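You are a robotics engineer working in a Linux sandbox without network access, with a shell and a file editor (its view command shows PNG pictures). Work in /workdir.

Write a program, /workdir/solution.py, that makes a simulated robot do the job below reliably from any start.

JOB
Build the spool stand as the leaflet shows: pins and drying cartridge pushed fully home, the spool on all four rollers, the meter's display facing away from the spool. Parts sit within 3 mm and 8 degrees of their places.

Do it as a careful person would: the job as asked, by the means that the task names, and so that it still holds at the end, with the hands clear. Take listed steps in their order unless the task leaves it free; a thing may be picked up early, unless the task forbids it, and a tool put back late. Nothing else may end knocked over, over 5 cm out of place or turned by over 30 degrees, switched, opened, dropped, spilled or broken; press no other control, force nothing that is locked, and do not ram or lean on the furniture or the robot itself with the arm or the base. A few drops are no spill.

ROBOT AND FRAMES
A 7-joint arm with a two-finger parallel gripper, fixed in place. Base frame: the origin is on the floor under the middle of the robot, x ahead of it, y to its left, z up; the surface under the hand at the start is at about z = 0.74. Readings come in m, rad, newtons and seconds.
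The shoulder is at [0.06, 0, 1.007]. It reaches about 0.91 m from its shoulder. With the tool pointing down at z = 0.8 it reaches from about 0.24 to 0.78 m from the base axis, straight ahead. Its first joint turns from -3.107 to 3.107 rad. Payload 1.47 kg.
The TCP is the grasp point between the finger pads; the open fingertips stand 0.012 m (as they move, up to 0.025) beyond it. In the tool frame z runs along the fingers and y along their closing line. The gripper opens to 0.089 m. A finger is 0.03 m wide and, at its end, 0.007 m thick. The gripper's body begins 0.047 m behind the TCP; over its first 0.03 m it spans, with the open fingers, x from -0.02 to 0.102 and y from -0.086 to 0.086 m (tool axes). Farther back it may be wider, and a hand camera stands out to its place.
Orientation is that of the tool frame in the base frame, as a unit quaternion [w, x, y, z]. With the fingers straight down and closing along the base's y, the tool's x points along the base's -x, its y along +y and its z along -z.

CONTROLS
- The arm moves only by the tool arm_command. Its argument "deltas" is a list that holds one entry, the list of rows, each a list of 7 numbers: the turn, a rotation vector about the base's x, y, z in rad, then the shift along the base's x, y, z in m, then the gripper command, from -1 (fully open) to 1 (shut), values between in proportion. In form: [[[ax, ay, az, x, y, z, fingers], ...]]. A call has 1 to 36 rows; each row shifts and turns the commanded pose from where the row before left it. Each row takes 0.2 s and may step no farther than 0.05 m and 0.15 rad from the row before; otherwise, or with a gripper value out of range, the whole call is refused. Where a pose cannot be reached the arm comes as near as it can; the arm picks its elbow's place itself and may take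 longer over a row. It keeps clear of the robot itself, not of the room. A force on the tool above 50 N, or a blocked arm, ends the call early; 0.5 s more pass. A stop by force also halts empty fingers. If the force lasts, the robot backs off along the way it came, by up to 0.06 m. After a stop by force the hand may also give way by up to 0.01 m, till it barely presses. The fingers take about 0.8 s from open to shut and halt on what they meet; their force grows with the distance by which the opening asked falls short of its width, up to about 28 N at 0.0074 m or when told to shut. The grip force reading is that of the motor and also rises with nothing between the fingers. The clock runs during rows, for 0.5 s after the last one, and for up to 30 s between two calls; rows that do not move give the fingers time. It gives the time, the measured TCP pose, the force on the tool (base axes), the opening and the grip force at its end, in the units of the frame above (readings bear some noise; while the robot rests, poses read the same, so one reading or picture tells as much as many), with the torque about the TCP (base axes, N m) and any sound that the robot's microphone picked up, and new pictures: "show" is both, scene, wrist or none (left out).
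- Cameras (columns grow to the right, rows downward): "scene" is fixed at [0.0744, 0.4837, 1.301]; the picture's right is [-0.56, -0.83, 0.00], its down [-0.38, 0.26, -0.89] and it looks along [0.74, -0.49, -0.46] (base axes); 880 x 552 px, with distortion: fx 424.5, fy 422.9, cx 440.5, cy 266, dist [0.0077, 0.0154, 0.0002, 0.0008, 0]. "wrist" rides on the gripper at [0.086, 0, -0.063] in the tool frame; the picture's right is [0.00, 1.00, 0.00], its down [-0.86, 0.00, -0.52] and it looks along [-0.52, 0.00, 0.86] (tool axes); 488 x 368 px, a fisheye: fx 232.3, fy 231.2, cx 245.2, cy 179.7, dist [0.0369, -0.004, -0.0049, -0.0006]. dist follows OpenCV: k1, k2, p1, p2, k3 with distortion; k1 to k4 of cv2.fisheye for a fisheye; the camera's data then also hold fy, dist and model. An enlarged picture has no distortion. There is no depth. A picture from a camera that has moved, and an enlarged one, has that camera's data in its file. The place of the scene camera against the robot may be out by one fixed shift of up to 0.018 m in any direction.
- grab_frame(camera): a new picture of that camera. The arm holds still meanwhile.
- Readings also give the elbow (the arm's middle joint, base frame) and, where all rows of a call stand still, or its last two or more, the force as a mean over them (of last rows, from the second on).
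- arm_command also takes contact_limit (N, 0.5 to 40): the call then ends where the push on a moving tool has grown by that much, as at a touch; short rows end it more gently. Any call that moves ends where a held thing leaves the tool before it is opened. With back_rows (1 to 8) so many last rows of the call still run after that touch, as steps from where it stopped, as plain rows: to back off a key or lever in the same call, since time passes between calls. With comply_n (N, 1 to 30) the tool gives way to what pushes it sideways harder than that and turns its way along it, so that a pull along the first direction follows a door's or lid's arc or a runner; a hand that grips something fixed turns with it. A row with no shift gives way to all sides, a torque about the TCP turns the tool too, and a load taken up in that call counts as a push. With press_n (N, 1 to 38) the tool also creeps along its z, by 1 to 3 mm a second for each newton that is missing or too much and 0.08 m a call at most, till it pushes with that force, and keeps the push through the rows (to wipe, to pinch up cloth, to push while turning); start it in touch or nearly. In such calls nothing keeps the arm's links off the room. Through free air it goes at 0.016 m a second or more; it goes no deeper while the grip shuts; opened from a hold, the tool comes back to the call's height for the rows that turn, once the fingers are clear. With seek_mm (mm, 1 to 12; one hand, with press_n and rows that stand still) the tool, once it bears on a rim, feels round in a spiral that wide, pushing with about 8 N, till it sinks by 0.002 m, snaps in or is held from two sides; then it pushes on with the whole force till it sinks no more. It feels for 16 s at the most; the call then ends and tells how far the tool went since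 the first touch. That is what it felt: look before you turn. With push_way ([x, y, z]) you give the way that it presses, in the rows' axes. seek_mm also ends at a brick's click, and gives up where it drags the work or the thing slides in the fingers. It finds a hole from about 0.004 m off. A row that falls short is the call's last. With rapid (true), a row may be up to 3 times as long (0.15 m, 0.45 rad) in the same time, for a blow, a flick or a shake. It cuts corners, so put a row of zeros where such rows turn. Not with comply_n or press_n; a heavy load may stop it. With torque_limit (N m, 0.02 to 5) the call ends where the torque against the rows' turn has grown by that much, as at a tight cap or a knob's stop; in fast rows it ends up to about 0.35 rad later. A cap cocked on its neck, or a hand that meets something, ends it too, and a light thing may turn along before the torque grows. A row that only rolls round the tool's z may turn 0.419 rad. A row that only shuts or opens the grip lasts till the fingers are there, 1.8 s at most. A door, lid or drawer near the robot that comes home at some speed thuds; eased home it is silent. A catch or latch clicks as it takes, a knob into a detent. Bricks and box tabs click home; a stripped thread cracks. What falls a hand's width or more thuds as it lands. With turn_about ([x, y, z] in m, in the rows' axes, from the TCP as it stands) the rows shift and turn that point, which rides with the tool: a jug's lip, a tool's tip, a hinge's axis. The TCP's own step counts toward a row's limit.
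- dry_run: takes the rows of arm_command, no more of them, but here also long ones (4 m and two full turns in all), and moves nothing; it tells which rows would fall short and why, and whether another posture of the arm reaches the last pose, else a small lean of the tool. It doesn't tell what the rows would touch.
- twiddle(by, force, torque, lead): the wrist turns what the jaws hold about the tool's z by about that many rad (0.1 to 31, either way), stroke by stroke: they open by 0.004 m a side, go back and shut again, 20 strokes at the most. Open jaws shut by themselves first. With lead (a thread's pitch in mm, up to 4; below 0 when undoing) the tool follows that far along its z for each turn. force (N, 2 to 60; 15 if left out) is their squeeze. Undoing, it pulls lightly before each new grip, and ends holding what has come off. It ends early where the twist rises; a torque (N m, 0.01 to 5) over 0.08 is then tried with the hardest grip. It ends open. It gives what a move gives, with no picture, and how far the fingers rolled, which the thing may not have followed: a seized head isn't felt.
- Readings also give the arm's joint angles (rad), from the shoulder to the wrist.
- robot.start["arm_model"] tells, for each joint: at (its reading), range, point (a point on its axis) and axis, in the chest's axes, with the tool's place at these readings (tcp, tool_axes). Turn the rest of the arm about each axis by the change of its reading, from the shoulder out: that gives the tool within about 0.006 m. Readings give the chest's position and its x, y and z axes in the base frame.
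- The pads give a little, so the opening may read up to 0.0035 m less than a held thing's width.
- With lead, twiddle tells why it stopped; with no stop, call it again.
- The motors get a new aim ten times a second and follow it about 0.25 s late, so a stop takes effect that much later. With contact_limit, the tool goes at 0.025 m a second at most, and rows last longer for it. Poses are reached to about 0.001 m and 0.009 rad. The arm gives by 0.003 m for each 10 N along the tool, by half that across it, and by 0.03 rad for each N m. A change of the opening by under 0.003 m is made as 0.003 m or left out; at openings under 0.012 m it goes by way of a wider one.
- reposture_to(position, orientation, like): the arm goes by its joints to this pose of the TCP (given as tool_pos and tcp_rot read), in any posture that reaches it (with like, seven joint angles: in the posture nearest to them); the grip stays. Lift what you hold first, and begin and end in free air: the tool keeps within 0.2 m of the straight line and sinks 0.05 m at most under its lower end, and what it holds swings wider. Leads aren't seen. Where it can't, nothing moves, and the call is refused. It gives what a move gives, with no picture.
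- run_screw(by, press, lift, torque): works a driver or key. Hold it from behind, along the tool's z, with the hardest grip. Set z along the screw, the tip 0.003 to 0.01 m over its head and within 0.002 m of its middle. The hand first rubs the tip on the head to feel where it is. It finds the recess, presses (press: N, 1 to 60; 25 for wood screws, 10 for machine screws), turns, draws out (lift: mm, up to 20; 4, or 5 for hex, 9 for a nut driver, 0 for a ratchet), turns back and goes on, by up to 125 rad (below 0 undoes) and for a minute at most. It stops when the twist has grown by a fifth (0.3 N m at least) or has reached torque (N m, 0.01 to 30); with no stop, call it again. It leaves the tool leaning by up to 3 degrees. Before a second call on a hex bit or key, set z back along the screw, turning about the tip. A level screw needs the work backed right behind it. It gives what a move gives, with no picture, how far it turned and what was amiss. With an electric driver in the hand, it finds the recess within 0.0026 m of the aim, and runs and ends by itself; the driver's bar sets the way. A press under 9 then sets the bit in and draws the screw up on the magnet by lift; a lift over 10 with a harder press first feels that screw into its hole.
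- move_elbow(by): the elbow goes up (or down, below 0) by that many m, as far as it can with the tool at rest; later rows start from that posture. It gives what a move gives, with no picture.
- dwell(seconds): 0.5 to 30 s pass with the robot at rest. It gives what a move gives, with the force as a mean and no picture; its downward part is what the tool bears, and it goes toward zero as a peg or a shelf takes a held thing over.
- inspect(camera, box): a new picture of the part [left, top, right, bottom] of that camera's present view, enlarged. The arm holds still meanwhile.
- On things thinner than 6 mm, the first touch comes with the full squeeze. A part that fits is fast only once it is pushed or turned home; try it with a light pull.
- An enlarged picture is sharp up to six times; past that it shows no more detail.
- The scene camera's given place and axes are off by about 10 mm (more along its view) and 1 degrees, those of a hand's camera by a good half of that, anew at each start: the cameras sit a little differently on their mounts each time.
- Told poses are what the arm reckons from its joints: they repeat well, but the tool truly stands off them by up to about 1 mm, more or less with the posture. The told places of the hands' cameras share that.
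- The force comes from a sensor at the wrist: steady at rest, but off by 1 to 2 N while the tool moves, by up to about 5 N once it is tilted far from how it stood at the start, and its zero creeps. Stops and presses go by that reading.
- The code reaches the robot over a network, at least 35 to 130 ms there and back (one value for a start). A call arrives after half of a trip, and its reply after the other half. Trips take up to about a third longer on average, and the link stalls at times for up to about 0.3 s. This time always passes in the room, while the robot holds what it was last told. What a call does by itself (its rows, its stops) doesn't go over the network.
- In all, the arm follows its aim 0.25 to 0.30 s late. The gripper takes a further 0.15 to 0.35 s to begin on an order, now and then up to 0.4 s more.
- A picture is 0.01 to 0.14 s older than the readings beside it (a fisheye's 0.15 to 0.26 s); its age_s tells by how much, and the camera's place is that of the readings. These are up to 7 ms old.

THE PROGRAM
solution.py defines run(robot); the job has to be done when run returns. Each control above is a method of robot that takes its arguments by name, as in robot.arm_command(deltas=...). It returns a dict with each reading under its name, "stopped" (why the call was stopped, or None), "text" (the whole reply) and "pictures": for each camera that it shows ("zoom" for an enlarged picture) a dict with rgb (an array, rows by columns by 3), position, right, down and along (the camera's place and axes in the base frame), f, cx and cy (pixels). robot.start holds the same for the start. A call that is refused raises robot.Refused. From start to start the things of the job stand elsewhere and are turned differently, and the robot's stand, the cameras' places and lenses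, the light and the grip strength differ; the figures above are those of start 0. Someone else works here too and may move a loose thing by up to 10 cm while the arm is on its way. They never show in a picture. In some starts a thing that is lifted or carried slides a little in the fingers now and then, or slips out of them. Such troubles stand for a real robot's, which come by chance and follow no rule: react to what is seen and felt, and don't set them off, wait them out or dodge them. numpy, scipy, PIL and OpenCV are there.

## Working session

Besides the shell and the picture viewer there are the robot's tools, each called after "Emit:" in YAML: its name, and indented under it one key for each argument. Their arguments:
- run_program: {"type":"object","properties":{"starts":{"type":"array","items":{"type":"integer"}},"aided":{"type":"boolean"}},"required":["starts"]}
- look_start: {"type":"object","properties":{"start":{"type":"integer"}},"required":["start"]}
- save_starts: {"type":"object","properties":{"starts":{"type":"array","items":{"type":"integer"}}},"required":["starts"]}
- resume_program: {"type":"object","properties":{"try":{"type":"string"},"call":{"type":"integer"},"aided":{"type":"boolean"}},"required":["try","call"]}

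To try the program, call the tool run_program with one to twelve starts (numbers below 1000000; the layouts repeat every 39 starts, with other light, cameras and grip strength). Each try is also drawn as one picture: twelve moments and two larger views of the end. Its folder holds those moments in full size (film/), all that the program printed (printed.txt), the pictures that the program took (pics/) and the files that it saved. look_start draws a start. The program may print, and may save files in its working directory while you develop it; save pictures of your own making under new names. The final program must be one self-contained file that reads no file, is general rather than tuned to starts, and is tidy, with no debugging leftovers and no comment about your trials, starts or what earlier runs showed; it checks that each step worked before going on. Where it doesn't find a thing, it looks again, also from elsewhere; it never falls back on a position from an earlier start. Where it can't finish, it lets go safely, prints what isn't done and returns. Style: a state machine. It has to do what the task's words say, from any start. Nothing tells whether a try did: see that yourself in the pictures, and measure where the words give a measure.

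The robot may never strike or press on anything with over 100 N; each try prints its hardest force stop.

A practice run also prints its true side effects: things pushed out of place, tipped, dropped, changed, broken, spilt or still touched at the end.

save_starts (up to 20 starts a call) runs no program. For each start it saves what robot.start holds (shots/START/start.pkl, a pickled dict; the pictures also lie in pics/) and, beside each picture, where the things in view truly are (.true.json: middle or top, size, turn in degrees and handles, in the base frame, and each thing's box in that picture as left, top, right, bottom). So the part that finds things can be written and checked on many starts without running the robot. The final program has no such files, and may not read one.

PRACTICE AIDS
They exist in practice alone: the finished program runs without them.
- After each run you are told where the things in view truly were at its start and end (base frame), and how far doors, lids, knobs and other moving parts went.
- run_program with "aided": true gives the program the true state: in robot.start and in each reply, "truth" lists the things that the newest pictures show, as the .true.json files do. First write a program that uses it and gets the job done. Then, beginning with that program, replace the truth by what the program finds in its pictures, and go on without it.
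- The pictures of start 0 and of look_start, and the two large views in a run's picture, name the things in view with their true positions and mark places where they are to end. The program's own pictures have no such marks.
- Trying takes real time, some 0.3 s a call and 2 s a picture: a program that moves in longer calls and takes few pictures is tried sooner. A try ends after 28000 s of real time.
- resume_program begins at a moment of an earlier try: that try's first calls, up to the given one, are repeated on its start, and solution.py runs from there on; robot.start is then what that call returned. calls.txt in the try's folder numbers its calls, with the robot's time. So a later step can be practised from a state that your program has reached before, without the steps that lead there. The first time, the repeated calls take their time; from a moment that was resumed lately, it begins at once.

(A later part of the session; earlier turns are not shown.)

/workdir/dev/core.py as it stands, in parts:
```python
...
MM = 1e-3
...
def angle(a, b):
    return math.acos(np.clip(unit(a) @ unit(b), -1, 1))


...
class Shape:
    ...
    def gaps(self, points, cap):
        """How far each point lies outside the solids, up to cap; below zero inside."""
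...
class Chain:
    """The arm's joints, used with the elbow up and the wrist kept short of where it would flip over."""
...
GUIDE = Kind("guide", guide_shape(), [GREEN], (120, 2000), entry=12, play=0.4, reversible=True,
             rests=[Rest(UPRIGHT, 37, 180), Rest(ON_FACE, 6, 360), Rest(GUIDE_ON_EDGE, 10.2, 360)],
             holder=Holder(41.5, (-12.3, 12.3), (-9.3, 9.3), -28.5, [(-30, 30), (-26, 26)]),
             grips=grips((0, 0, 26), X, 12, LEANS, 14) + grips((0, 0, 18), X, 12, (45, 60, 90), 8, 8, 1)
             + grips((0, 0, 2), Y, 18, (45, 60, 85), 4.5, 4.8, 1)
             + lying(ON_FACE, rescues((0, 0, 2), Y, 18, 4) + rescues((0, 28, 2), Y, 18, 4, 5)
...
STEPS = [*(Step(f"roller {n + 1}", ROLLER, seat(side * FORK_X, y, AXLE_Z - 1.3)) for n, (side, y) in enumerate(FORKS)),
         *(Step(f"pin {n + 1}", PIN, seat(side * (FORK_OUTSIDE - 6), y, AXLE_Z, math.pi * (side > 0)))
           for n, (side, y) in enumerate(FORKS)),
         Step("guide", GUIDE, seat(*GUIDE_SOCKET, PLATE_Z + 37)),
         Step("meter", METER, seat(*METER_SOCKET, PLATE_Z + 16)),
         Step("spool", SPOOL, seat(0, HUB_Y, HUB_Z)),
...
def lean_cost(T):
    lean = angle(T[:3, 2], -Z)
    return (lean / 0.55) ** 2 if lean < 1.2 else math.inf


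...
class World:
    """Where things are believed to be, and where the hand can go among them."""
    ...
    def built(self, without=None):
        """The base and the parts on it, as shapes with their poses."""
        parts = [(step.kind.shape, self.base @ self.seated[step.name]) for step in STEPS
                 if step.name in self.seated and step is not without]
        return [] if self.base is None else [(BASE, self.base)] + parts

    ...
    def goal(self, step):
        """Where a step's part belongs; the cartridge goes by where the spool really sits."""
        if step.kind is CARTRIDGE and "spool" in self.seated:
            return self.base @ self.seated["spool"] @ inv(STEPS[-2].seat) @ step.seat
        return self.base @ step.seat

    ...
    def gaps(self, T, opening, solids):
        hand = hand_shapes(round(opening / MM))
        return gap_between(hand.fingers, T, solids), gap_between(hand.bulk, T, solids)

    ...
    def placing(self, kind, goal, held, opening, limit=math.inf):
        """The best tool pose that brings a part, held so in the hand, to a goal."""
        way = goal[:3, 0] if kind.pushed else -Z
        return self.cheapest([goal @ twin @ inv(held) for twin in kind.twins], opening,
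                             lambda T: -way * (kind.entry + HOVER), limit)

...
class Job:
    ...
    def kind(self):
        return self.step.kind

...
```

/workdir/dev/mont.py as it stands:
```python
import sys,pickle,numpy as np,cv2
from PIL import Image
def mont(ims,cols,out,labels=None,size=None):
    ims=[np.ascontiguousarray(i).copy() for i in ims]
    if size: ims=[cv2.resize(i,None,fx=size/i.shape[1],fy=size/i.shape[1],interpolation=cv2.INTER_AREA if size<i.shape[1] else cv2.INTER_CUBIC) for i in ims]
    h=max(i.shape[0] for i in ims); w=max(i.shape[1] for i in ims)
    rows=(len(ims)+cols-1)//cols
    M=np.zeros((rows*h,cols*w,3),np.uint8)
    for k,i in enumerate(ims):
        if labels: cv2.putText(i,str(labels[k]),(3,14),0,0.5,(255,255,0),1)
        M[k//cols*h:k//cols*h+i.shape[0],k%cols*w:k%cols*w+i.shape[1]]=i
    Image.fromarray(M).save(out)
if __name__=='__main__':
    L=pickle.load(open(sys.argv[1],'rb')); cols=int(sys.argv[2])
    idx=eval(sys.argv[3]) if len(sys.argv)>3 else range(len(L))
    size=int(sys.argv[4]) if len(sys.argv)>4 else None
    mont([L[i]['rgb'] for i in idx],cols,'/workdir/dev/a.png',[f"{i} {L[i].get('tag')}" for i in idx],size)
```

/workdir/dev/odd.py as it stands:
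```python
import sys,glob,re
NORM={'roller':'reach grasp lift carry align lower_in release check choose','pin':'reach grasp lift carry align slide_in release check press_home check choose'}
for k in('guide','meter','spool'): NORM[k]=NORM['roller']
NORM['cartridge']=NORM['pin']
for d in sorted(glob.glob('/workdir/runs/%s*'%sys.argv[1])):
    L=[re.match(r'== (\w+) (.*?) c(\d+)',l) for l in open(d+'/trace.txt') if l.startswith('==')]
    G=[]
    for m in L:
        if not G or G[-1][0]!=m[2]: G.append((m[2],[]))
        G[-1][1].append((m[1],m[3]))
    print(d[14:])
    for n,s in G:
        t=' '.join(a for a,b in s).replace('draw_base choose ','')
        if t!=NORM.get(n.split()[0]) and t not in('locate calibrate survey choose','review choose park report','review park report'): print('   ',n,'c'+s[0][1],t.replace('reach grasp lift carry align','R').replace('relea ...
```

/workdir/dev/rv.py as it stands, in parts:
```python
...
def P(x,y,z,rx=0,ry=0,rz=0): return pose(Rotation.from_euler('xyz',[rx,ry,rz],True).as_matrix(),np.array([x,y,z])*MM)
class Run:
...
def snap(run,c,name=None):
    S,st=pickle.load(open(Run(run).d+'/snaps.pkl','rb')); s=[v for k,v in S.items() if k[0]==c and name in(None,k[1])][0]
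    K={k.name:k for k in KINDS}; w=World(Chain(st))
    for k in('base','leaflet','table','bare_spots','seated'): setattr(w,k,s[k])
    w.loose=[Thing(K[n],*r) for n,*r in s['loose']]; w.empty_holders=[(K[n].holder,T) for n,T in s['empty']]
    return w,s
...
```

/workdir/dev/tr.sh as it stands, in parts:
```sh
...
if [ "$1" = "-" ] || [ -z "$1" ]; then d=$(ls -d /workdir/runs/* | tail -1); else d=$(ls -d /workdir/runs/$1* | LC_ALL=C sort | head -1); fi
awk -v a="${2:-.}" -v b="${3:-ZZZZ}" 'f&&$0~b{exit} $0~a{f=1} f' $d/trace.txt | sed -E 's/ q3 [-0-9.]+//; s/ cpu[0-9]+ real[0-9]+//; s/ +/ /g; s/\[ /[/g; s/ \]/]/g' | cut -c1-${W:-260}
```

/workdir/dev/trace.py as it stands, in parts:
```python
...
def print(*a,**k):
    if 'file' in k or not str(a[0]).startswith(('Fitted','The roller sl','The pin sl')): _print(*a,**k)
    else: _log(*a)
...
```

Emit:
run_program:
  starts: [442,426,440,441,444,448]

```text
start 442: the program ran to its end; ended at 1031 s after 338 calls; force stops 0; side effects: none; picture: runs/052_start442/film.png
truly, at the start (base frame, m): roller stand base middle [0.508, 0.4, 0.766], turned -54.0 degrees; orange roller middle [0.263, 0.402, 0.764], turned 44.0 degrees; yellow axle pin middle [0.215, 0.452, 0.764], turned 134.0 degrees; orange roller middle [0.303, 0.441, 0.764], turned 44.0 degrees; yellow axle pin middle [0.256, 0.491, 0.764], turned 134.0 degrees; orange roller middle [0.453, 0.149, 0.764], turned 51.0 degrees; yellow axle pin middle [0.506, 0.105, 0.764], turned 141.0 degrees; orange roller middle [0.488, 0.192, 0.764], turned 51.0 degrees; yellow axle pin middle [0.541, 0.149, 0.764], turned 141.0 degrees; small red spool middle [0.413, 0.535, 0.828], turned -85.0 degrees; white drying cartridge middle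 [0.688, 0.308, 0.776], turned 124.0 degrees; green filament guide middle [0.77, 0.153, 0.782], turned -21.0 degrees; damp meter middle [0.689, 0.014, 0.756], turned 134.0 degrees; roller holder middle [0.255, 0.451, 0.751], turned -46.0 degrees; spool chock middle [0.413, 0.535, 0.756], turned -82.0 degrees; roller holder middle [0.501, 0.145, 0.751], turned -39.0 degrees
truly, at the end (base frame, m): roller stand base middle [0.508, 0.4, 0.766], turned -54.0 degrees; orange roller middle [0.263, 0.402, 0.764], turned 44.0 degrees; yellow axle pin middle [0.215, 0.452, 0.764], turned 134.0 degrees; orange roller middle [0.303, 0.441, 0.764], turned 44.0 degrees; yellow axle pin middle [0.256, 0.491, 0.764], turned 134.0 degrees; orange roller middle [0.453, 0.149, 0.764], turned 51.0 degrees; yellow axle pin middle [0.506, 0.105, 0.764], turned 141.0 degrees; orange roller middle [0.488, 0.192, 0.764], turned 51.0 degrees; yellow axle pin middle [0.541, 0.149, 0.764], turned 141.0 degrees; small red spool middle [0.413, 0.535, 0.828], turned -85.0 degrees; white drying cartridge middle [0.688, 0.308, 0.776], turned 124.0 degrees; green filament guide middle [0.428, 0.379, 0.789], turned -54.0 degrees; damp meter middle [0.462, 0.332, 0.768], turned -53.0 degrees; roller holder middle [0.255, 0.451, 0.751], turned -46.0 degrees; spool chock middle [0.413, 0.535, 0.756], turned -82.0 degrees; roller holder middle [0.501, 0.145, 0.751], turned -39.0 degrees
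let go: guide 18 30 [0.463 0.268 0.828]
The guide slipped out of the fingers.
let go: meter 19 29 [0.534 0.253 0.795]
The meter slipped out of the fingers.
base yaw -54
The spool stand is built.

start 426: the program ran to its end; ended at 2728 s after 614 calls; force stops 0; side effects: none; picture: runs/052_start426/film.png
truly, at the start (base frame, m): roller stand base middle [0.527, 0.385, 0.766], turned 139.0 degrees; orange roller middle [0.358, 0.497, 0.764], turned 80.0 degrees; yellow axle pin middle [0.29, 0.51, 0.764], turned 169.0 degrees; orange roller middle [0.368, 0.552, 0.764], turned 80.0 degrees; yellow axle pin middle [0.3, 0.565, 0.764], turned 169.0 degrees; orange roller middle [0.528, 0.21, 0.764], turned 47.0 degrees; yellow axle pin middle [0.579, 0.163, 0.764], turned 137.0 degrees; orange roller middle [0.566, 0.251, 0.764], turned 47.0 degrees; yellow axle pin middle [0.617, 0.204, 0.764], turned 137.0 degrees; small red spool middle [0.505, 0.6, 0.828], turned -80.0 degrees; white drying cartridge middle [0.724, 0.421, 0.776], turned 146.0 degrees; green filament guide middle [0.708, 0.126, 0.782], turned -22.0 degrees; damp meter middle [0.636, 0.13, 0.756], turned -55.0 degrees; roller holder middle [0.324, 0.532, 0.751], turned -11.0 degrees; roller holder middle [0.577, 0.203, 0.751], turned -43.0 degrees; spool chock middle [0.505, 0.6, 0.756], turned -78.0 degrees
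truly, at the end (base frame, m): roller stand base middle [0.522, 0.387, 0.766], turned 140.0 degrees; orange roller middle [0.358, 0.497, 0.764], turned 80.0 degrees; yellow axle pin middle [0.29, 0.51, 0.764], turned 169.0 degrees; orange roller middle [0.368, 0.552, 0.764], turned 80.0 degrees; yellow axle pin middle [0.3, 0.565, 0.764], turned 169.0 degrees; orange roller middle [0.528, 0.21, 0.764], turned 47.0 degrees; yellow axle pin middle [0.579, 0.163, 0.764], turned 137.0 degrees; orange roller middle [0.566, 0.251, 0.764], turned 47.0 degrees; yellow axle pin middle [0.617, 0.204, 0.764], turned 137.0 degrees; small red spool middle [0.505, 0.6, 0.828], turned -80.0 degrees; white drying cartridge middle [0.724, 0.421, 0.776], turned 146.0 degrees; green filament guide middle [0.701, 0.28, 0.777], turned -179.0 degrees; damp meter middle [0.55, 0.464, 0.768], turned 140.0 degrees; roller holder middle [0.577, 0.203, 0.751], turned -43.0 degrees; cartridge rest middle [0.72, 0.423, 0.748], turned -34.0 degrees; guide holder middle [0.697, 0.098, 0.746], turned -22.0 degrees
let go: guide 8 14 [0.645 0.26  0.83 ]
SKIPPED guide
let go: meter 11 16 [0.691 0.24  0.799]
SKIPPED guide
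SKIPPED guide
base yaw 139
The spool stand is built.

start 440: the program ran to its end; ended at 574 s after 193 calls; force stops 0; side effects: none; picture: runs/052_start440/film.png
truly, at the start (base frame, m): roller stand base middle [0.352, 0.361, 0.766], turned 1.0 degrees; orange roller middle [0.145, 0.462, 0.764], turned 19.0 degrees; yellow axle pin middle [0.123, 0.528, 0.764], turned 108.0 degrees; orange roller middle [0.198, 0.48, 0.764], turned 19.0 degrees; yellow axle pin middle [0.176, 0.546, 0.764], turned 108.0 degrees; orange roller middle [0.46, 0.201, 0.764], turned 42.0 degrees; yellow axle pin middle [0.507, 0.15, 0.764], turned 132.0 degrees; orange roller middle [0.502, 0.239, 0.764], turned 42.0 degrees; yellow axle pin middle [0.548, 0.188, 0.764], turned 132.0 degrees; small red spool middle [0.422, 0.575, 0.828], turned -52.0 degrees; white drying cartridge middle [0.597, 0.321, 0.776], turned 159.0 degrees; green filament guide middle [0.74, 0.183, 0.782], turned -53.0 degrees; damp meter middle [0.61, 0.12, 0.756], turned -59.0 degrees; roller holder middle [0.159, 0.509, 0.751], turned -72.0 degrees; spool chock middle [0.422, 0.575, 0.756], turned -49.0 degrees
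truly, at the end (base frame, m): roller stand base middle [0.352, 0.361, 0.766], turned 1.0 degrees; orange roller middle [0.145, 0.462, 0.764], turned 19.0 degrees; yellow axle pin middle [0.123, 0.528, 0.764], turned 108.0 degrees; orange roller middle [0.198, 0.48, 0.764], turned 19.0 degrees; yellow axle pin middle [0.176, 0.546, 0.764], turned 108.0 degrees; orange roller middle [0.46, 0.201, 0.764], turned 42.0 degrees; yellow axle pin middle [0.507, 0.15, 0.764], turned 132.0 degrees; orange roller middle [0.502, 0.239, 0.764], turned 42.0 degrees; yellow axle pin middle [0.548, 0.188, 0.764], turned 132.0 degrees; small red spool middle [0.422, 0.575, 0.828], turned -52.0 degrees; white drying cartridge middle [0.597, 0.321, 0.776], turned 159.0 degrees; green filament guide middle [0.323, 0.283, 0.789], turned -179.0 degrees; damp meter middle [0.381, 0.284, 0.768], turned 1.0 degrees; roller holder middle [0.159, 0.509, 0.751], turned -72.0 degrees; spool chock middle [0.422, 0.575, 0.756], turned -49.0 degrees; roller holder middle [0.508, 0.19, 0.751], turned -48.0 degrees
let go: guide 28 32 [0.328 0.278 0.886]
The guide slipped out of the fingers.
let go: meter 16 23 [0.456 0.294 0.802]
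The meter slipped out of the fingers.
base yaw 0
The spool stand is built.

start 441: the program ran to its end; ended at 1291 s after 517 calls; force stops 0; side effects: none; picture: runs/052_start441/film.png
truly, at the start (base frame, m): roller stand base middle [0.431, -0.011, 0.766], turned 122.0 degrees; orange roller middle [0.331, 0.225, 0.764], turned -28.0 degrees; yellow axle pin middle [0.364, 0.285, 0.764], turned 61.0 degrees; orange roller middle [0.38, 0.198, 0.764], turned -28.0 degrees; yellow axle pin middle [0.414, 0.258, 0.764], turned 61.0 degrees; orange roller middle [0.416, -0.191, 0.764], turned 0.0 degrees; yellow axle pin middle [0.417, -0.26, 0.764], turned 90.0 degrees; orange roller middle [0.472, -0.191, 0.764], turned 0.0 degrees; yellow axle pin middle [0.473, -0.26, 0.764], turned 90.0 degrees; small red spool middle [0.557, 0.191, 0.828], turned -114.0 degrees; white drying cartridge middle [0.602, -0.104, 0.776], turned 74.0 degrees; green filament guide middle [0.477, -0.355, 0.782], turned -76.0 degrees; damp meter middle [0.548, -0.311, 0.756], turned 132.0 degrees; spool chock middle [0.557, 0.191, 0.756], turned -111.0 degrees; cartridge rest middle [0.603, -0.1, 0.748], turned -106.0 degrees; roller holder middle [0.375, 0.246, 0.751], turned -119.0 degrees
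truly, at the end (base frame, m): roller stand base middle [0.418, -0.002, 0.766], turned 122.0 degrees; orange roller middle [0.331, 0.225, 0.764], turned -28.0 degrees; yellow axle pin middle [0.364, 0.285, 0.764], turned 61.0 degrees; orange roller middle [0.38, 0.198, 0.764], turned -28.0 degrees; yellow axle pin middle [0.414, 0.258, 0.764], turned 61.0 degrees; orange roller middle [0.416, -0.191, 0.764], turned 0.0 degrees; yellow axle pin middle [0.417, -0.26, 0.764], turned 90.0 degrees; orange roller middle [0.472, -0.191, 0.764], turned 0.0 degrees; yellow axle pin middle [0.473, -0.26, 0.764], turned 90.0 degrees; small red spool middle [0.557, 0.191, 0.828], turned -114.0 degrees; white drying cartridge middle [0.602, -0.104, 0.776], turned 74.0 degrees; green filament guide middle [0.499, 0.013, 0.789], turned -58.0 degrees; damp meter middle [0.468, 0.062, 0.768], turned 122.0 degrees; roller holder middle [0.375, 0.246, 0.751], turned -119.0 degrees; spool chock middle [0.557, 0.191, 0.756], turned -111.0 degrees; cartridge rest middle [0.603, -0.1, 0.748], turned -106.0 degrees
let go: guide 20 27 [ 0.518 -0.042  0.866]
The guide slipped out of the fingers.
let go: meter 26 39 [0.592 0.066 0.791]
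SKIPPED meter
base yaw 122
The spool stand is built.

start 444: the program ran to its end; ended at 706 s after 229 calls; force stops 0; side effects: none; picture: runs/052_start444/film.png
truly, at the start (base frame, m): roller stand base middle [0.328, 0.465, 0.766], turned 176.0 degrees; orange roller middle [0.083, 0.454, 0.764], turned 42.0 degrees; yellow axle pin middle [0.038, 0.506, 0.764], turned 132.0 degrees; orange roller middle [0.125, 0.491, 0.764], turned 42.0 degrees; yellow axle pin middle [0.079, 0.543, 0.764], turned 132.0 degrees; orange roller middle [0.385, 0.287, 0.764], turned 46.0 degrees; yellow axle pin middle [0.435, 0.239, 0.764], turned 136.0 degrees; orange roller middle [0.424, 0.328, 0.764], turned 46.0 degrees; yellow axle pin middle [0.474, 0.28, 0.764], turned 136.0 degrees; small red spool middle [0.199, 0.68, 0.828], turned -38.0 degrees; white drying cartridge middle [0.545, 0.374, 0.776], turned 122.0 degrees; green filament guide middle [0.666, 0.269, 0.782], turned -47.0 degrees; damp meter middle [0.48, 0.113, 0.756], turned -25.0 degrees; roller holder middle [0.078, 0.503, 0.751], turned -48.0 degrees; spool chock middle [0.199, 0.68, 0.756], turned -35.0 degrees
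truly, at the end (base frame, m): roller stand base middle [0.327, 0.464, 0.766], turned 176.0 degrees; orange roller middle [0.083, 0.454, 0.764], turned 42.0 degrees; yellow axle pin middle [0.038, 0.506, 0.764], turned 132.0 degrees; orange roller middle [0.125, 0.491, 0.764], turned 42.0 degrees; yellow axle pin middle [0.079, 0.543, 0.764], turned 132.0 degrees; orange roller middle [0.385, 0.287, 0.764], turned 46.0 degrees; yellow axle pin middle [0.435, 0.239, 0.764], turned 136.0 degrees; orange roller middle [0.424, 0.328, 0.764], turned 46.0 degrees; yellow axle pin middle [0.474, 0.28, 0.764], turned 136.0 degrees; small red spool middle [0.199, 0.68, 0.828], turned -38.0 degrees; white drying cartridge middle [0.545, 0.374, 0.776], turned 122.0 degrees; green filament guide middle [0.362, 0.539, 0.789], turned 176.0 degrees; damp meter middle [0.304, 0.542, 0.768], turned 176.0 degrees; roller holder middle [0.078, 0.503, 0.751], turned -48.0 degrees; roller holder middle [0.433, 0.28, 0.751], turned -44.0 degrees; spool chock middle [0.199, 0.68, 0.756], turned -35.0 degrees
let go: guide 26 37 [0.382 0.442 0.991]
The guide slipped out of the fingers.
let go: meter 32 39 [0.339 0.527 0.918]
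The meter slipped out of the fingers.
base yaw 176
The spool stand is built.

start 448: the program ran to its end; ended at 923 s after 299 calls; force stops 0; side effects: none; picture: runs/052_start448/film.png
truly, at the start (base frame, m): roller stand base middle [0.5, 0.422, 0.766], turned -82.0 degrees; orange roller middle [0.297, 0.442, 0.764], turned 54.0 degrees; yellow axle pin middle [0.241, 0.483, 0.764], turned 143.0 degrees; orange roller middle [0.33, 0.487, 0.764], turned 54.0 degrees; yellow axle pin middle [0.275, 0.528, 0.764], turned 143.0 degrees; orange roller middle [0.503, 0.151, 0.764], turned 51.0 degrees; yellow axle pin middle [0.557, 0.108, 0.764], turned 142.0 degrees; orange roller middle [0.538, 0.195, 0.764], turned 51.0 degrees; yellow axle pin middle [0.592, 0.152, 0.764], turned 142.0 degrees; small red spool middle [0.387, 0.624, 0.828], turned -32.0 degrees; white drying cartridge middle [0.616, 0.293, 0.776], turned 129.0 degrees; green filament guide middle [0.746, 0.134, 0.782], turned -49.0 degrees; damp meter middle [0.761, 0.298, 0.756], turned -36.0 degrees; roller holder middle [0.552, 0.148, 0.751], turned -38.0 degrees; cartridge rest middle [0.613, 0.297, 0.748], turned -51.0 degrees; roller holder middle [0.281, 0.488, 0.751], turned -37.0 degrees
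truly, at the end (base frame, m): roller stand base middle [0.5, 0.421, 0.766], turned -81.0 degrees; orange roller middle [0.297, 0.442, 0.764], turned 54.0 degrees; yellow axle pin middle [0.241, 0.483, 0.764], turned 143.0 degrees; orange roller middle [0.33, 0.487, 0.764], turned 54.0 degrees; yellow axle pin middle [0.275, 0.528, 0.764], turned 143.0 degrees; orange roller middle [0.503, 0.151, 0.764], turned 53.0 degrees; yellow axle pin middle [0.557, 0.108, 0.764], turned 141.0 degrees; orange roller middle [0.538, 0.195, 0.764], turned 51.0 degrees; yellow axle pin middle [0.592, 0.152, 0.764], turned 141.0 degrees; small red spool middle [0.387, 0.624, 0.828], turned -32.0 degrees; white drying cartridge middle [0.616, 0.293, 0.776], turned 129.0 degrees; green filament guide middle [0.419, 0.439, 0.789], turned 98.0 degrees; damp meter middle [0.427, 0.383, 0.768], turned -81.0 degrees; roller holder middle [0.281, 0.488, 0.751], turned -37.0 degrees; cartridge rest middle [0.613, 0.297, 0.748], turned -51.0 degrees; spool chock middle [0.387, 0.624, 0.756], turned -30.0 degrees
let go: guide 30 35 [0.418 0.419 0.898]
The guide slipped out of the fingers.
let go: meter 26 47 [0.492 0.192 0.86 ]
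The meter slipped out of the fingers.
base yaw -82
The spool stand is built.
```

```bash
cd /workdir; python3 dev/odd.py 052 | cut -c1-700; grep -E "^==|HARNESS|Fitted|slipped" runs/052_start426/trace.txt | sed -E 's/cpu[0-9]+ real[0-9]+//' | grep -E "carry|set_down|give_up|HARNESS|lost|lift" | cut -c1-120 | head -70
```

```text
052_start426
    guide c60 reach grasp lift carry set_down survey choose reach grasp lift carry set_down survey choose reach grasp lift carry set_down survey choose reach grasp lift carry set_down survey choose reach grasp lift carry set_down give_up choose
    meter c178 reach grasp lift carry set_down survey choose reach grasp lift carry set_down survey choose reach grasp lift carry set_down survey choose R lower_in C
    None c296 review choose
    guide c306 check survey choose reach grasp lift carry set_down survey choose reach grasp lift carry set_down survey choose reach grasp lift carry set_down survey choose reach grasp lift carry set_down survey choose reach grasp lift carry set_down give_up choose
    None c458 review choose
    guide c469 check survey choose reach grasp lift carry set_down survey choose reach grasp lift carry set_down survey choose reach grasp lift carry set_down survey choose reach grasp lift carry set_down survey choose reach grasp lift carry set_down give_up park report
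052_start440
    guide c55 reach grasp lift carry lost survey choose R lower_in C
    meter c103 reach grasp lift carry lost survey choose R lower_in C
    None c153 review choose review choose park report
052_start441
    guide c51 reach grasp lift carry lost survey choose R lower_in C
    meter c95 reach grasp lift carry set_down survey choose reach grasp lift carry set_down survey choose R lower_in carry align lower_in carry align lower_in carry align lower_in carry set_down survey choose R lower_in carry align lower_in carry align lower_in carry align lower_in carry set_down survey choose R lower_in carry align lower_in carry give_up choose
    None c332 review choose
    meter c343 check survey choose reach grasp lift carry set_down survey choose reach grasp lift carry set_down survey choose reach grasp lift carry set_down survey choose R lower_in carry align lower_in carry align lower_in carry align lower_in C
052_start442
    guide c57 reach grasp lift carry lost survey choose reach grasp lift carry set_down survey choose R carry set_down survey choose reach grasp lift carry set_down survey choose R lower_in C
    meter c206 reach grasp lift carry lost survey choose reach grasp lift carry set_down survey choose reach grasp lift carry set_down survey choose R lower_in C
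    None c307 review choose review choose park report
052_start444
    guide c58 reach grasp lift carry lost survey choose R lower_in C
    meter c104 reach grasp lift carry lost survey choose reach grasp lift carry set_down survey choose reach grasp lift carry set_down survey choose R lower_in C
    None c210 review choose review choose park report
052_start448
    guide c62 reach grasp lift carry lost survey choose R lower_in C
    meter c111 reach grasp lift carry lost survey survey choose reach grasp lift carry set_down survey choose reach grasp lift carry set_down survey choose R lower_in C
    None c260 review choose review choose park report
== lift guide c66  held [-0.   0.  37.2] [180.   0. 180.]
== carry guide c68  held [ 0.1  0.4 36.5] [ 179.4    1.2 -179.7]
== set_down guide c68  held [ 0.1  0.4 36.5] [ 179.4    1.2 -179.7]
   HARNESS let go of guide 8 14 [0.645 0.26  0.83 ]
== lift guide c92  held [ 0.   0.  23.3] [-90.   0. -90.]
== carry guide c94  held [ 0.1  0.6 23.5] [-91.2   0.3 -89.3]
== set_down guide c94  held [ 0.1  0.6 23.5] [-91.2   0.3 -89.3]
== lift guide c118  held [-11.6   0.   22.9] [-135.    0.   90.]
== carry guide c120  held [-12.8   0.6  23. ] [-133.3   -0.1   90.6]
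== set_down guide c120  held [-12.8   0.6  23. ] [-133.3   -0.1   90.6]
== lift guide c148  held [-6.7  0.  36.3] [180. -15.   0.]
== carry guide c150  held [-6.7  0.3 36.1] [-178.9  -15.9    0.1]
== set_down guide c150  held [-6.7  0.3 36.1] [-178.9  -15.9    0.1]
== lift guide c170  held [ 0.   0.  37.2] [180.   0. 180.]
== carry guide c172  held [ 1.1  0.8 38. ] [-179.7    0.6 -179.4]
== set_down guide c172  held [ 1.1  0.8 38. ] [-179.7    0.6 -179.4]
== give_up guide c172  held [ 1.1  0.8 38. ] [-179.7    0.6 -179.4]
== lift meter c184  held [-12.8   0.   30.9] [180.  65. 180.]
== carry meter c186  held [-12.4   0.6  29.4] [179.   65.1 179.7]
== set_down meter c186  held [-12.4   0.6  29.4] [179.   65.1 179.7]
   HARNESS let go of meter 11 16 [0.691 0.24  0.799]
== lift meter c221  held [-4.  -0.  22.8] [90.  0. 90.]
== carry meter c223  held [-4.2  0.6 22.7] [90.1 -0.2 90.3]
== set_down meter c223  held [-4.2  0.6 22.7] [90.1 -0.2 90.3]
== lift meter c247  held [-4.5  0.  30. ] [142.   0. -90.]
== carry meter c249  held [-4.1  0.7 29.9] [140.3   0.5 -89.9]
== set_down meter c249  held [-4.1  0.7 29.9] [140.3   0.5 -89.9]
== lift meter c276  held [-4.   0.  29.2] [-180.   30. -180.]
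== carry meter c278  held [-4.3  0.7 30.1] [178.7  30.  179.9]
== lift guide c335  held [10.4 -0.  20.9] [-95.   0. -90.]
== carry guide c337  held [10.3  0.8 21.8] [-95.8   0.5 -89.3]
== set_down guide c337  held [10.3  0.8 21.8] [-95.8   0.5 -89.3]
== lift guide c366  held [-11.6   0.   22.9] [-135.    0.   90.]
== carry guide c368  held [-11.6   0.6  22.5] [-131.2    0.    90.7]
== set_down guide c368  held [-11.6   0.6  22.5] [-131.2    0.    90.7]
== lift guide c397  held [ 0.   0.  37.2] [180.   0.   0.]
== carry guide c399  held [-0.3  0.7 36.3] [-179.6   -1.3    0.2]
== set_down guide c399  held [-0.3  0.7 36.3] [-179.6   -1.3    0.2]
== lift guide c426  held [ 0.   0.  37.2] [180.   0.   0.]
== carry guide c428  held [ 0.5  0.5 37. ] [-179.4   -1.3    0.3]
== set_down guide c428  held [ 0.5  0.5 37. ] [-179.4   -1.3    0.3]
== lift guide c452  held [-0.   0.  37.2] [180.   0. 180.]
== carry guide c454  held [ 0.4  0.7 36.6] [ 179.7    1.2 -179.9]
== set_down guide c454  held [ 0.4  0.7 36.6] [ 179.7    1.2 -179.9]
== give_up guide c454  held [ 0.4  0.7 36.6] [ 179.7    1.2 -179.9]
== lift guide c499  held [ 0.  -0.  37.2] [180.   0.   0.]
== carry guide c501  held [ 0.2  0.5 36.4] [-179.3   -1.5    0.1]
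== set_down guide c501  held [ 0.2  0.5 36.4] [-179.3   -1.5    0.1]
== lift guide c527  held [-0.  -0.  37.2] [180.   0.   0.]
== carry guide c529  held [ 0.1  0.4 37.1] [-179.3   -1.8    0.1]
== set_down guide c529  held [ 0.1  0.4 37.1] [-179.3   -1.8    0.1]
== lift guide c551  held [-0.  -0.  37.2] [180.   0.   0.]
== carry guide c553  held [-0.3  0.4 37.4] [-178.9   -1.9   -0.2]
== set_down guide c553  held [-0.3  0.4 37.4] [-178.9   -1.9   -0.2]
== lift guide c579  held [ 0.   0.  37.2] [180.   0.   0.]
== carry guide c581  held [-0.1  0.2 37. ] [-179.4   -0.3    0.1]
== set_down guide c581  held [-0.1  0.2 37. ] [-179.4   -0.3    0.1]
== lift guide c605  held [ 0.  -0.  37.2] [180.   0. 180.]
== carry guide c607  held [-0.1  0.5 36.7] [ 179.5   -0.1 -179.9]
== set_down guide c607  held [-0.1  0.5 36.7] [ 179.5   -0.1 -179.9]
== give_up guide c607  held [-0.1  0.5 36.7] [ 179.5   -0.1 -179.9]
```

```bash
cd /workdir/dev && cat > t95.py <<'E'
from rv import *
w,s=snap('052_start426',68,'carry'); st=STEPS[8]
print(list(w.seated),w.placing(GUIDE,w.goal(st),s['held'],0.024)[1])
for k in('spool','cartridge'): w.seated.pop(k,None)
print('without the imaginary spool',w.placing(GUIDE,w.goal(st),s['held'],0.024)[1])
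E
python3 t95.py; cd ..; awk '/== carry meter/{n++} n>=3&&n<=4' runs/052_start441/trace.txt | sed -E 's/cpu[0-9]+ real[0-9]+//' | cut -c1-165 | head -48; grep -E "^== (align|lower_in|release) meter" runs/052_start441/trace.txt | sed -E 's/cpu[0-9]+ real[0-9]+//' | grep -E "lower_in|release" | cut -c1-100
```

```text
['roller 1', 'roller 2', 'roller 3', 'roller 4', 'pin 1', 'pin 2', 'pin 3', 'pin 4', 'spool', 'cartridge'] inf
without the imaginary spool 0.016239653557592177
== carry meter c156  held [-0.4 -0.1 26.5] [180.   59.7 179.9]
  c157 t473 17 [465.8  74.1 801.3] e [-0.6  0.2  0. ] 6 F [0.2, 0.1, -0.5] w14.0/18 q3 -0.4 q7 2.7 
== align meter c157  held [-0.4 -0.1 26.5] [180.   59.7 179.9]
   #68 sight_held meter [478.3  55.5 788.4] [ -0.1   0.1 123.6] d [-0.2  0.3  0.6  3.   1.7  0.6] m1.29 s0.93 c0.80 seen0.68 = 1.33
   #69 sight_base base [431.2 -11.3 740.2] [ -0.    0.  123.6] d [ 1.1 -0.5  0.2 -0.2 -0.3  1.5] m0.90 s0.78 c0.98 seen0.26 = 1.28
  c160 t475 2 [467.9  73.1 794. ] e [ 0.4 -0.1  0.4] 4 F [0.4, 0.1, -0.4] w14.0/17 q3 -0.4 q7 2.7 
   #70 sight_held meter [480.3  54.6 781.4] [ -0.1  -0.2 123.6] d [-0.1  0.1  0.3  2.1  2.2  0.3] m1.20 s0.92 c0.76 seen0.68 = 1.30
   #71 sight_base base [431.1 -11.3 740.2] [ -0.    0.  123.5] d [-0.1  0.   0.2  0.1 -0.1 -1. ] m0.47 s0.88 c0.97 seen0.16 = 1.37
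== lower_in meter c161  held [ 0.3 -0.1 25.6] [179.9  60.1 179.8]
  c162 t476 3 [467.8  72.7 790.8] e [ 0.3 -0.4  0.5] 6 F [0.4, 0.2, -0.4] w14.0/17 q3 -0.4 q7 2.7 
  c163 t478 10 [467.4  73.4 788.7] e [-0.1  0.3 -0. ] 6 F [0.5, 0.5, -0.4] w14.0/18 q3 -0.4 q7 2.7 STOP
  c164 t479 8 [467.2  73.5 785.4] e [-0.3  0.4 -0. ] 5 F [0.6, 0.6, -0.3] w14.0/18 q3 -0.4 q7 2.7 STOP
  c165 t496 3 [466.5  76.5 785.4] e [-1.   3.4 -0. ] 38 F [4.4, 2.2, 3.8] w14.0/18 q3 -0.4 q7 2.7  the tool went since the first touch: [-0.0005, 0.0031, 0.0]
   #72 sight_base base [429.   -8.3 740.3] [ -0.    0.  122.1] d [-2.1  3.   0.3  0.1 -0.1 11.1] m0.33 s0.91 c1.00 seen0.12 = 1.41
   #73 sight_held meter [478.6  57.2 772.3] [ -0.1   0.2 121.3] d [ 0.4 -0.3 -0.6 -3.2  0.5 -1.3] m1.06 s0.89 c0.85 seen0.80 = 1.32
  c167 t498 3 [464.3  74.3 798.4] e [-2.2 -2.2 -1.9] 12 F [0.2, 0.3, -0.5] w14.0/18 q3 -0.4 q7 2.7 
== carry meter c167  held [ 0.3 -0.1 25.6] [179.9  60.1 179.8]
  c168 t500 4 [465.2  73.6 798.8] e [-2.1 -1.7 -1.7] 13 F [0.4, 0.3, -0.4] w14.0/18 q3 -0.4 q7 2.7 
  c169 t500 2 [467.1  75.2 800.9] e [-0.2 -0.1  0.6] 6 F [0.5, 0.2, -0.6] w14.0/18 q3 -0.4 q7 2.7 
== align meter c169  held [ 0.3 -0.1 25.6] [179.9  60.1 179.8]
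   #74 sight_held meter [479.1  56.1 788.1] [  0.2  -0.1 122.1] d [ 0.2 -0.1 -0.3  3.7  3.9  2.8] m1.00 s0.67 c0.81 seen0.73 = 1.08
   #75 sight_held meter [479.6  55.4 786.8] [  0.5   1.2 121.8] d [ 0.4 -0.5 -2.5 12.7 15.  -3.8] m1.19 s0.92 c0.96 seen0.80 = 1.40
   #76 sight_base base [428.   -8.8 740.2] [ -0.    0.  122.5] d [-1.  -0.5  0.2 -0.2 -0.3  6.5] m0.79 s0.81 c0.99 seen0.25 = 1.30
  c172 t502 2 [465.   75.4 795. ] e [-0.1 -0.1 -0.3] 2 F [0.5, 0.2, -0.7] w14.0/18 q3 -0.4 q7 2.7 
   #77 sight_held meter [477.7  56.1 780.4] [  0.2   0.  122.4] d [-0.   0.   0.   0.6  1.3 -2.3] m1.18 s0.91 c0.98 seen0.80 = 1.40
   #78 sight_base base [427.8  -8.7 740.1] [  0.    0.  122.5] d [-0.2  0.1  0.1 -0.1  0.  -0.2] m0.47 s0.87 c0.98 seen0.15 = 1.36
== lower_in meter c173  held [-0.7 -0.2 27.3] [-179.1   59.2 -179.5]
  c174 t504 3 [464.8  75.4 792.3] e [-0.1 -0.1  0.1] 3 F [0.3, 0.2, -0.5] w14.0/18 q3 -0.4 q7 2.7 
  c175 t506 10 [464.8  75.8 785.7] e [-0.1  0.3 -0.1] 3 F [0.7, 0.1, -0.2] w14.0/18 q3 -0.4 q7 2.7 STOP
  c176 t507 5 [464.7  75.9 785.6] e [-0.2  0.4 -0. ] 3 F [0.2, 0.2, -0.2] w14.0/18 q3 -0.4 q7 2.7 STOP
  c177 t508 5 [464.6  75.9 785.6] e [-0.3  0.4 -0. ] 3 F [-0.2, 0.5, 0.1] w14.0/18 q3 -0.4 q7 2.7 STOP
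  c178 t510 6 [464.3  76.1 785.6] e [-0.6  0.6 -0. ] 3 F [-0.5, 0.1, 1.0] w14.0/18 q3 -0.4 q7 2.7 STOP
   #79 sight_base base [427.6  -8.6 740.2] [ -0.    0.  122.7] d [ -0.2   0.2   0.2   0.   -0.2 -30.9] m0.31 s0.90 c1.00 seen0.09 = 1.40
   #80 sight_held meter [477.1  56.8 771. ] [  0.2   0.1 122.4] d [ 0.  -0.  -0.  -1.  -0.3  0.3] m1.09 s0.89 c0.96 seen0.80 = 1.37
  c180 t511 3 [464.3  75.5 801.6] e [-0.6  0.  -0.7] 3 F [0.6, 0.1, -0.6] w14.0/18 q3 -0.4 q7 2.7 
== lower_in meter c161  held [ 0.3 -0.1 25.6] [179.9  60.1 179.8]
== lower_in meter c173  held [-0.7 -0.2 27.3] [-179.1   59.2 -179.5]
== lower_in meter c185  held [-0.7 -0.2 27.4] [-178.8   59.1 -179.2]
== lower_in meter c197  held [-0.8 -0.2 27.4] [-178.6   59.2 -179.1]
== lower_in meter c233  held [-1.8 -0.2 24.7] [-178.9   59.7 -179.3]
== lower_in meter c245  held [-1.9 -0.2 24.8] [-178.6   59.8 -179. ]
== lower_in meter c257  held [-1.8 -0.2 24.8] [-178.3   59.8 -178.9]
== lower_in meter c269  held [-1.8 -0.1 24.7] [-178.1   59.8 -178.7]
== lower_in meter c305  held [-0.7 -0.2 24.3] [-178.9   59.7 -179.3]
== lower_in meter c319  held [-0.7 -0.2 24.2] [-178.5   60.  -179. ]
== lower_in meter c449  held [-2.3 -0.2 25.2] [-178.9   60.  -179.2]
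== lower_in meter c461  held [-2.4 -0.2 25.3] [-178.6   60.  -179. ]
== lower_in meter c473  held [-2.4 -0.2 25.3] [-178.4   60.  -179. ]
== lower_in meter c487  held [-2.9 -0.2 25.4] [-178.4   59.9 -179. ]
== release meter c494  held [-4.6 -0.1 27.2] [-178.4   60.4 -179.2]
```

```bash
cd /workdir/dev && grep -n "placing(" core.py; grep -n "def gaps(self, points" -A10 core.py; cat > t96.py <<'E'
from rv import *
S,st=pickle.load(open(Run('050_start439').d+'/snaps.pkl','rb'))
for i in (0,3,4,7,8,9,10,11):
    step=STEPS[i]; kind=step.kind
    w=World(Chain(st)); w.base=P(450,0,740); w.seated={s.name:s.seat for s in STEPS[:i]}
    rows=set()
    for g in kind.grips:
        for twin in (kind.twins if not kind.is_round else kind.twins[::9]):
            T=w.goal(step)@twin@g.T
            if lean_cost(T)<1e9:
                o=w.gaps(T,g.opening,w.built())
                if o[0]>.3*MM and o[1]>1.5*MM:
                    c=w.gaps(T,g.width,w.built())[0]
                    if c<2*MM: rows.add((round(g.cost,1),round(np.degrees(angle(T[:3,2],-Z))),round(g.width/MM),round(o[0]/MM,1),round(c/MM,1)))
    print(step.name,'(cost,lean,width,open gap,closed gap)',[tuple(map(float,r)) for r in sorted(rows)][:14])
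E
python3 t96.py
```

```text
1125:    def placing(self, kind, goal, held, opening, limit=math.inf):
1143:                placing = self.placing(kind, goal, inv(grip.T), grip.opening, limit - cost)[1]
1173:                    cost = trial.placing(kind, trial.goal(step), inv(grip.T), grip.opening, least - grip.cost)[1]
1905:        home = world.placing(kind, world.goal(self.step), self.held, self.grip.opening)[0]
193:    def gaps(self, points, cap):
194-        """How far each point lies outside the solids, up to cap; below zero inside."""
195-        gap = np.full(len(points), cap)
196-        for planes, (centre, radius) in zip(self.planes, self.balls):
197-            i = np.flatnonzero(norm(points - centre, axis=1) < radius + cap)
198-            if len(i):
199-                gap[i] = np.minimum(gap[i], (points[i] @ planes[:, :3].T + planes[:, 3]).max(1))
200-        return gap
201-
202-
203-FORK_ROWS = (-15, 65)
roller 1 (cost,lean,width,open gap,closed gap) []
roller 4 (cost,lean,width,open gap,closed gap) [(1.0, 30.0, 30.0, 6.1, 0.6), (1.0, 45.0, 30.0, 6.1, 0.1), (1.0, 60.0, 30.0, 5.1, 0.1), (3.0, 25.0, 30.0, 6.1, 1.6), (3.0, 30.0, 30.0, 2.1, 0.6), (3.0, 40.0, 30.0, 6.1, 0.1), (3.0, 45.0, 30.0, 2.1, 0.1), (3.0, 60.0, 30.0, 2.1, 0.1), (3.2, 50.0, 30.0, 6.1, 0.1), (5.0, 25.0, 30.0, 2.6, 1.6), (5.0, 40.0, 30.0, 2.1, 0.1), (5.2, 50.0, 30.0, 2.1, 0.1)]
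pin 1 (cost,lean,width,open gap,closed gap) [(2.5, 10.0, 38.0, 1.8, 0.1), (3.0, 10.0, 38.0, 0.3, 1.0), (3.0, 10.0, 38.0, 4.0, 0.1), (3.0, 10.0, 38.0, 4.0, 0.2), (3.0, 10.0, 38.0, 4.3, 0.1), (3.0, 10.0, 38.0, 4.3, 0.2), (3.0, 14.0, 38.0, 3.8, 0.1), (3.0, 14.0, 38.0, 3.9, 0.1), (3.0, 25.0, 38.0, 0.8, 1.0), (3.0, 27.0, 38.0, 2.7, -0.0), (3.0, 40.0, 38.0, 1.1, 1.0), (3.0, 41.0, 38.0, 1.7, -0.0), (3.0, 41.0, 38.0, 1.9, -0.0), (3.0, 50.0, 38.0, 1.1, 1.0)]
pin 4 (cost,lean,width,open gap,closed gap) [(2.5, 10.0, 38.0, 1.8, -0.1), (3.0, 10.0, 38.0, 0.3, 1.0), (3.0, 10.0, 38.0, 3.2, -0.1), (3.0, 14.0, 38.0, 3.0, -0.1), (3.0, 14.0, 38.0, 3.2, -0.1), (3.0, 25.0, 38.0, 0.8, 1.0), (3.0, 27.0, 38.0, 2.7, -0.1), (3.0, 40.0, 38.0, 1.1, 1.0), (3.0, 41.0, 38.0, 1.7, -0.0), (3.0, 41.0, 38.0, 1.9, -0.0), (3.0, 50.0, 38.0, 1.1, 1.0), (3.0, 50.0, 38.0, 1.7, -0.0), (3.0, 50.0, 38.0, 1.9, -0.0), (3.0, 65.0, 38.0, 0.8, 1.0)]
guide (cost,lean,width,open gap,closed gap) [(3.2, 68.0, 12.0, 2.7, 0.1), (5.0, 48.0, 12.0, 2.7, -3.3), (5.0, 50.0, 18.0, 2.7, -3.3), (5.0, 63.0, 12.0, 2.7, -3.3), (5.0, 65.0, 18.0, 2.7, -3.3), (5.2, 68.0, 12.0, 0.6, 0.1)]
meter (cost,lean,width,open gap,closed gap) [(1.0, 60.0, 14.0, 4.0, -1.3), (1.0, 60.0, 32.0, 2.9, 0.7), (2.5, 30.0, 32.0, 3.2, 2.0), (3.0, 60.0, 14.0, 1.2, -1.3), (3.0, 60.0, 32.0, 2.9, 0.7)]
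spool (cost,lean,width,open gap,closed gap) []
cartridge (cost,lean,width,open gap,closed gap) []
```

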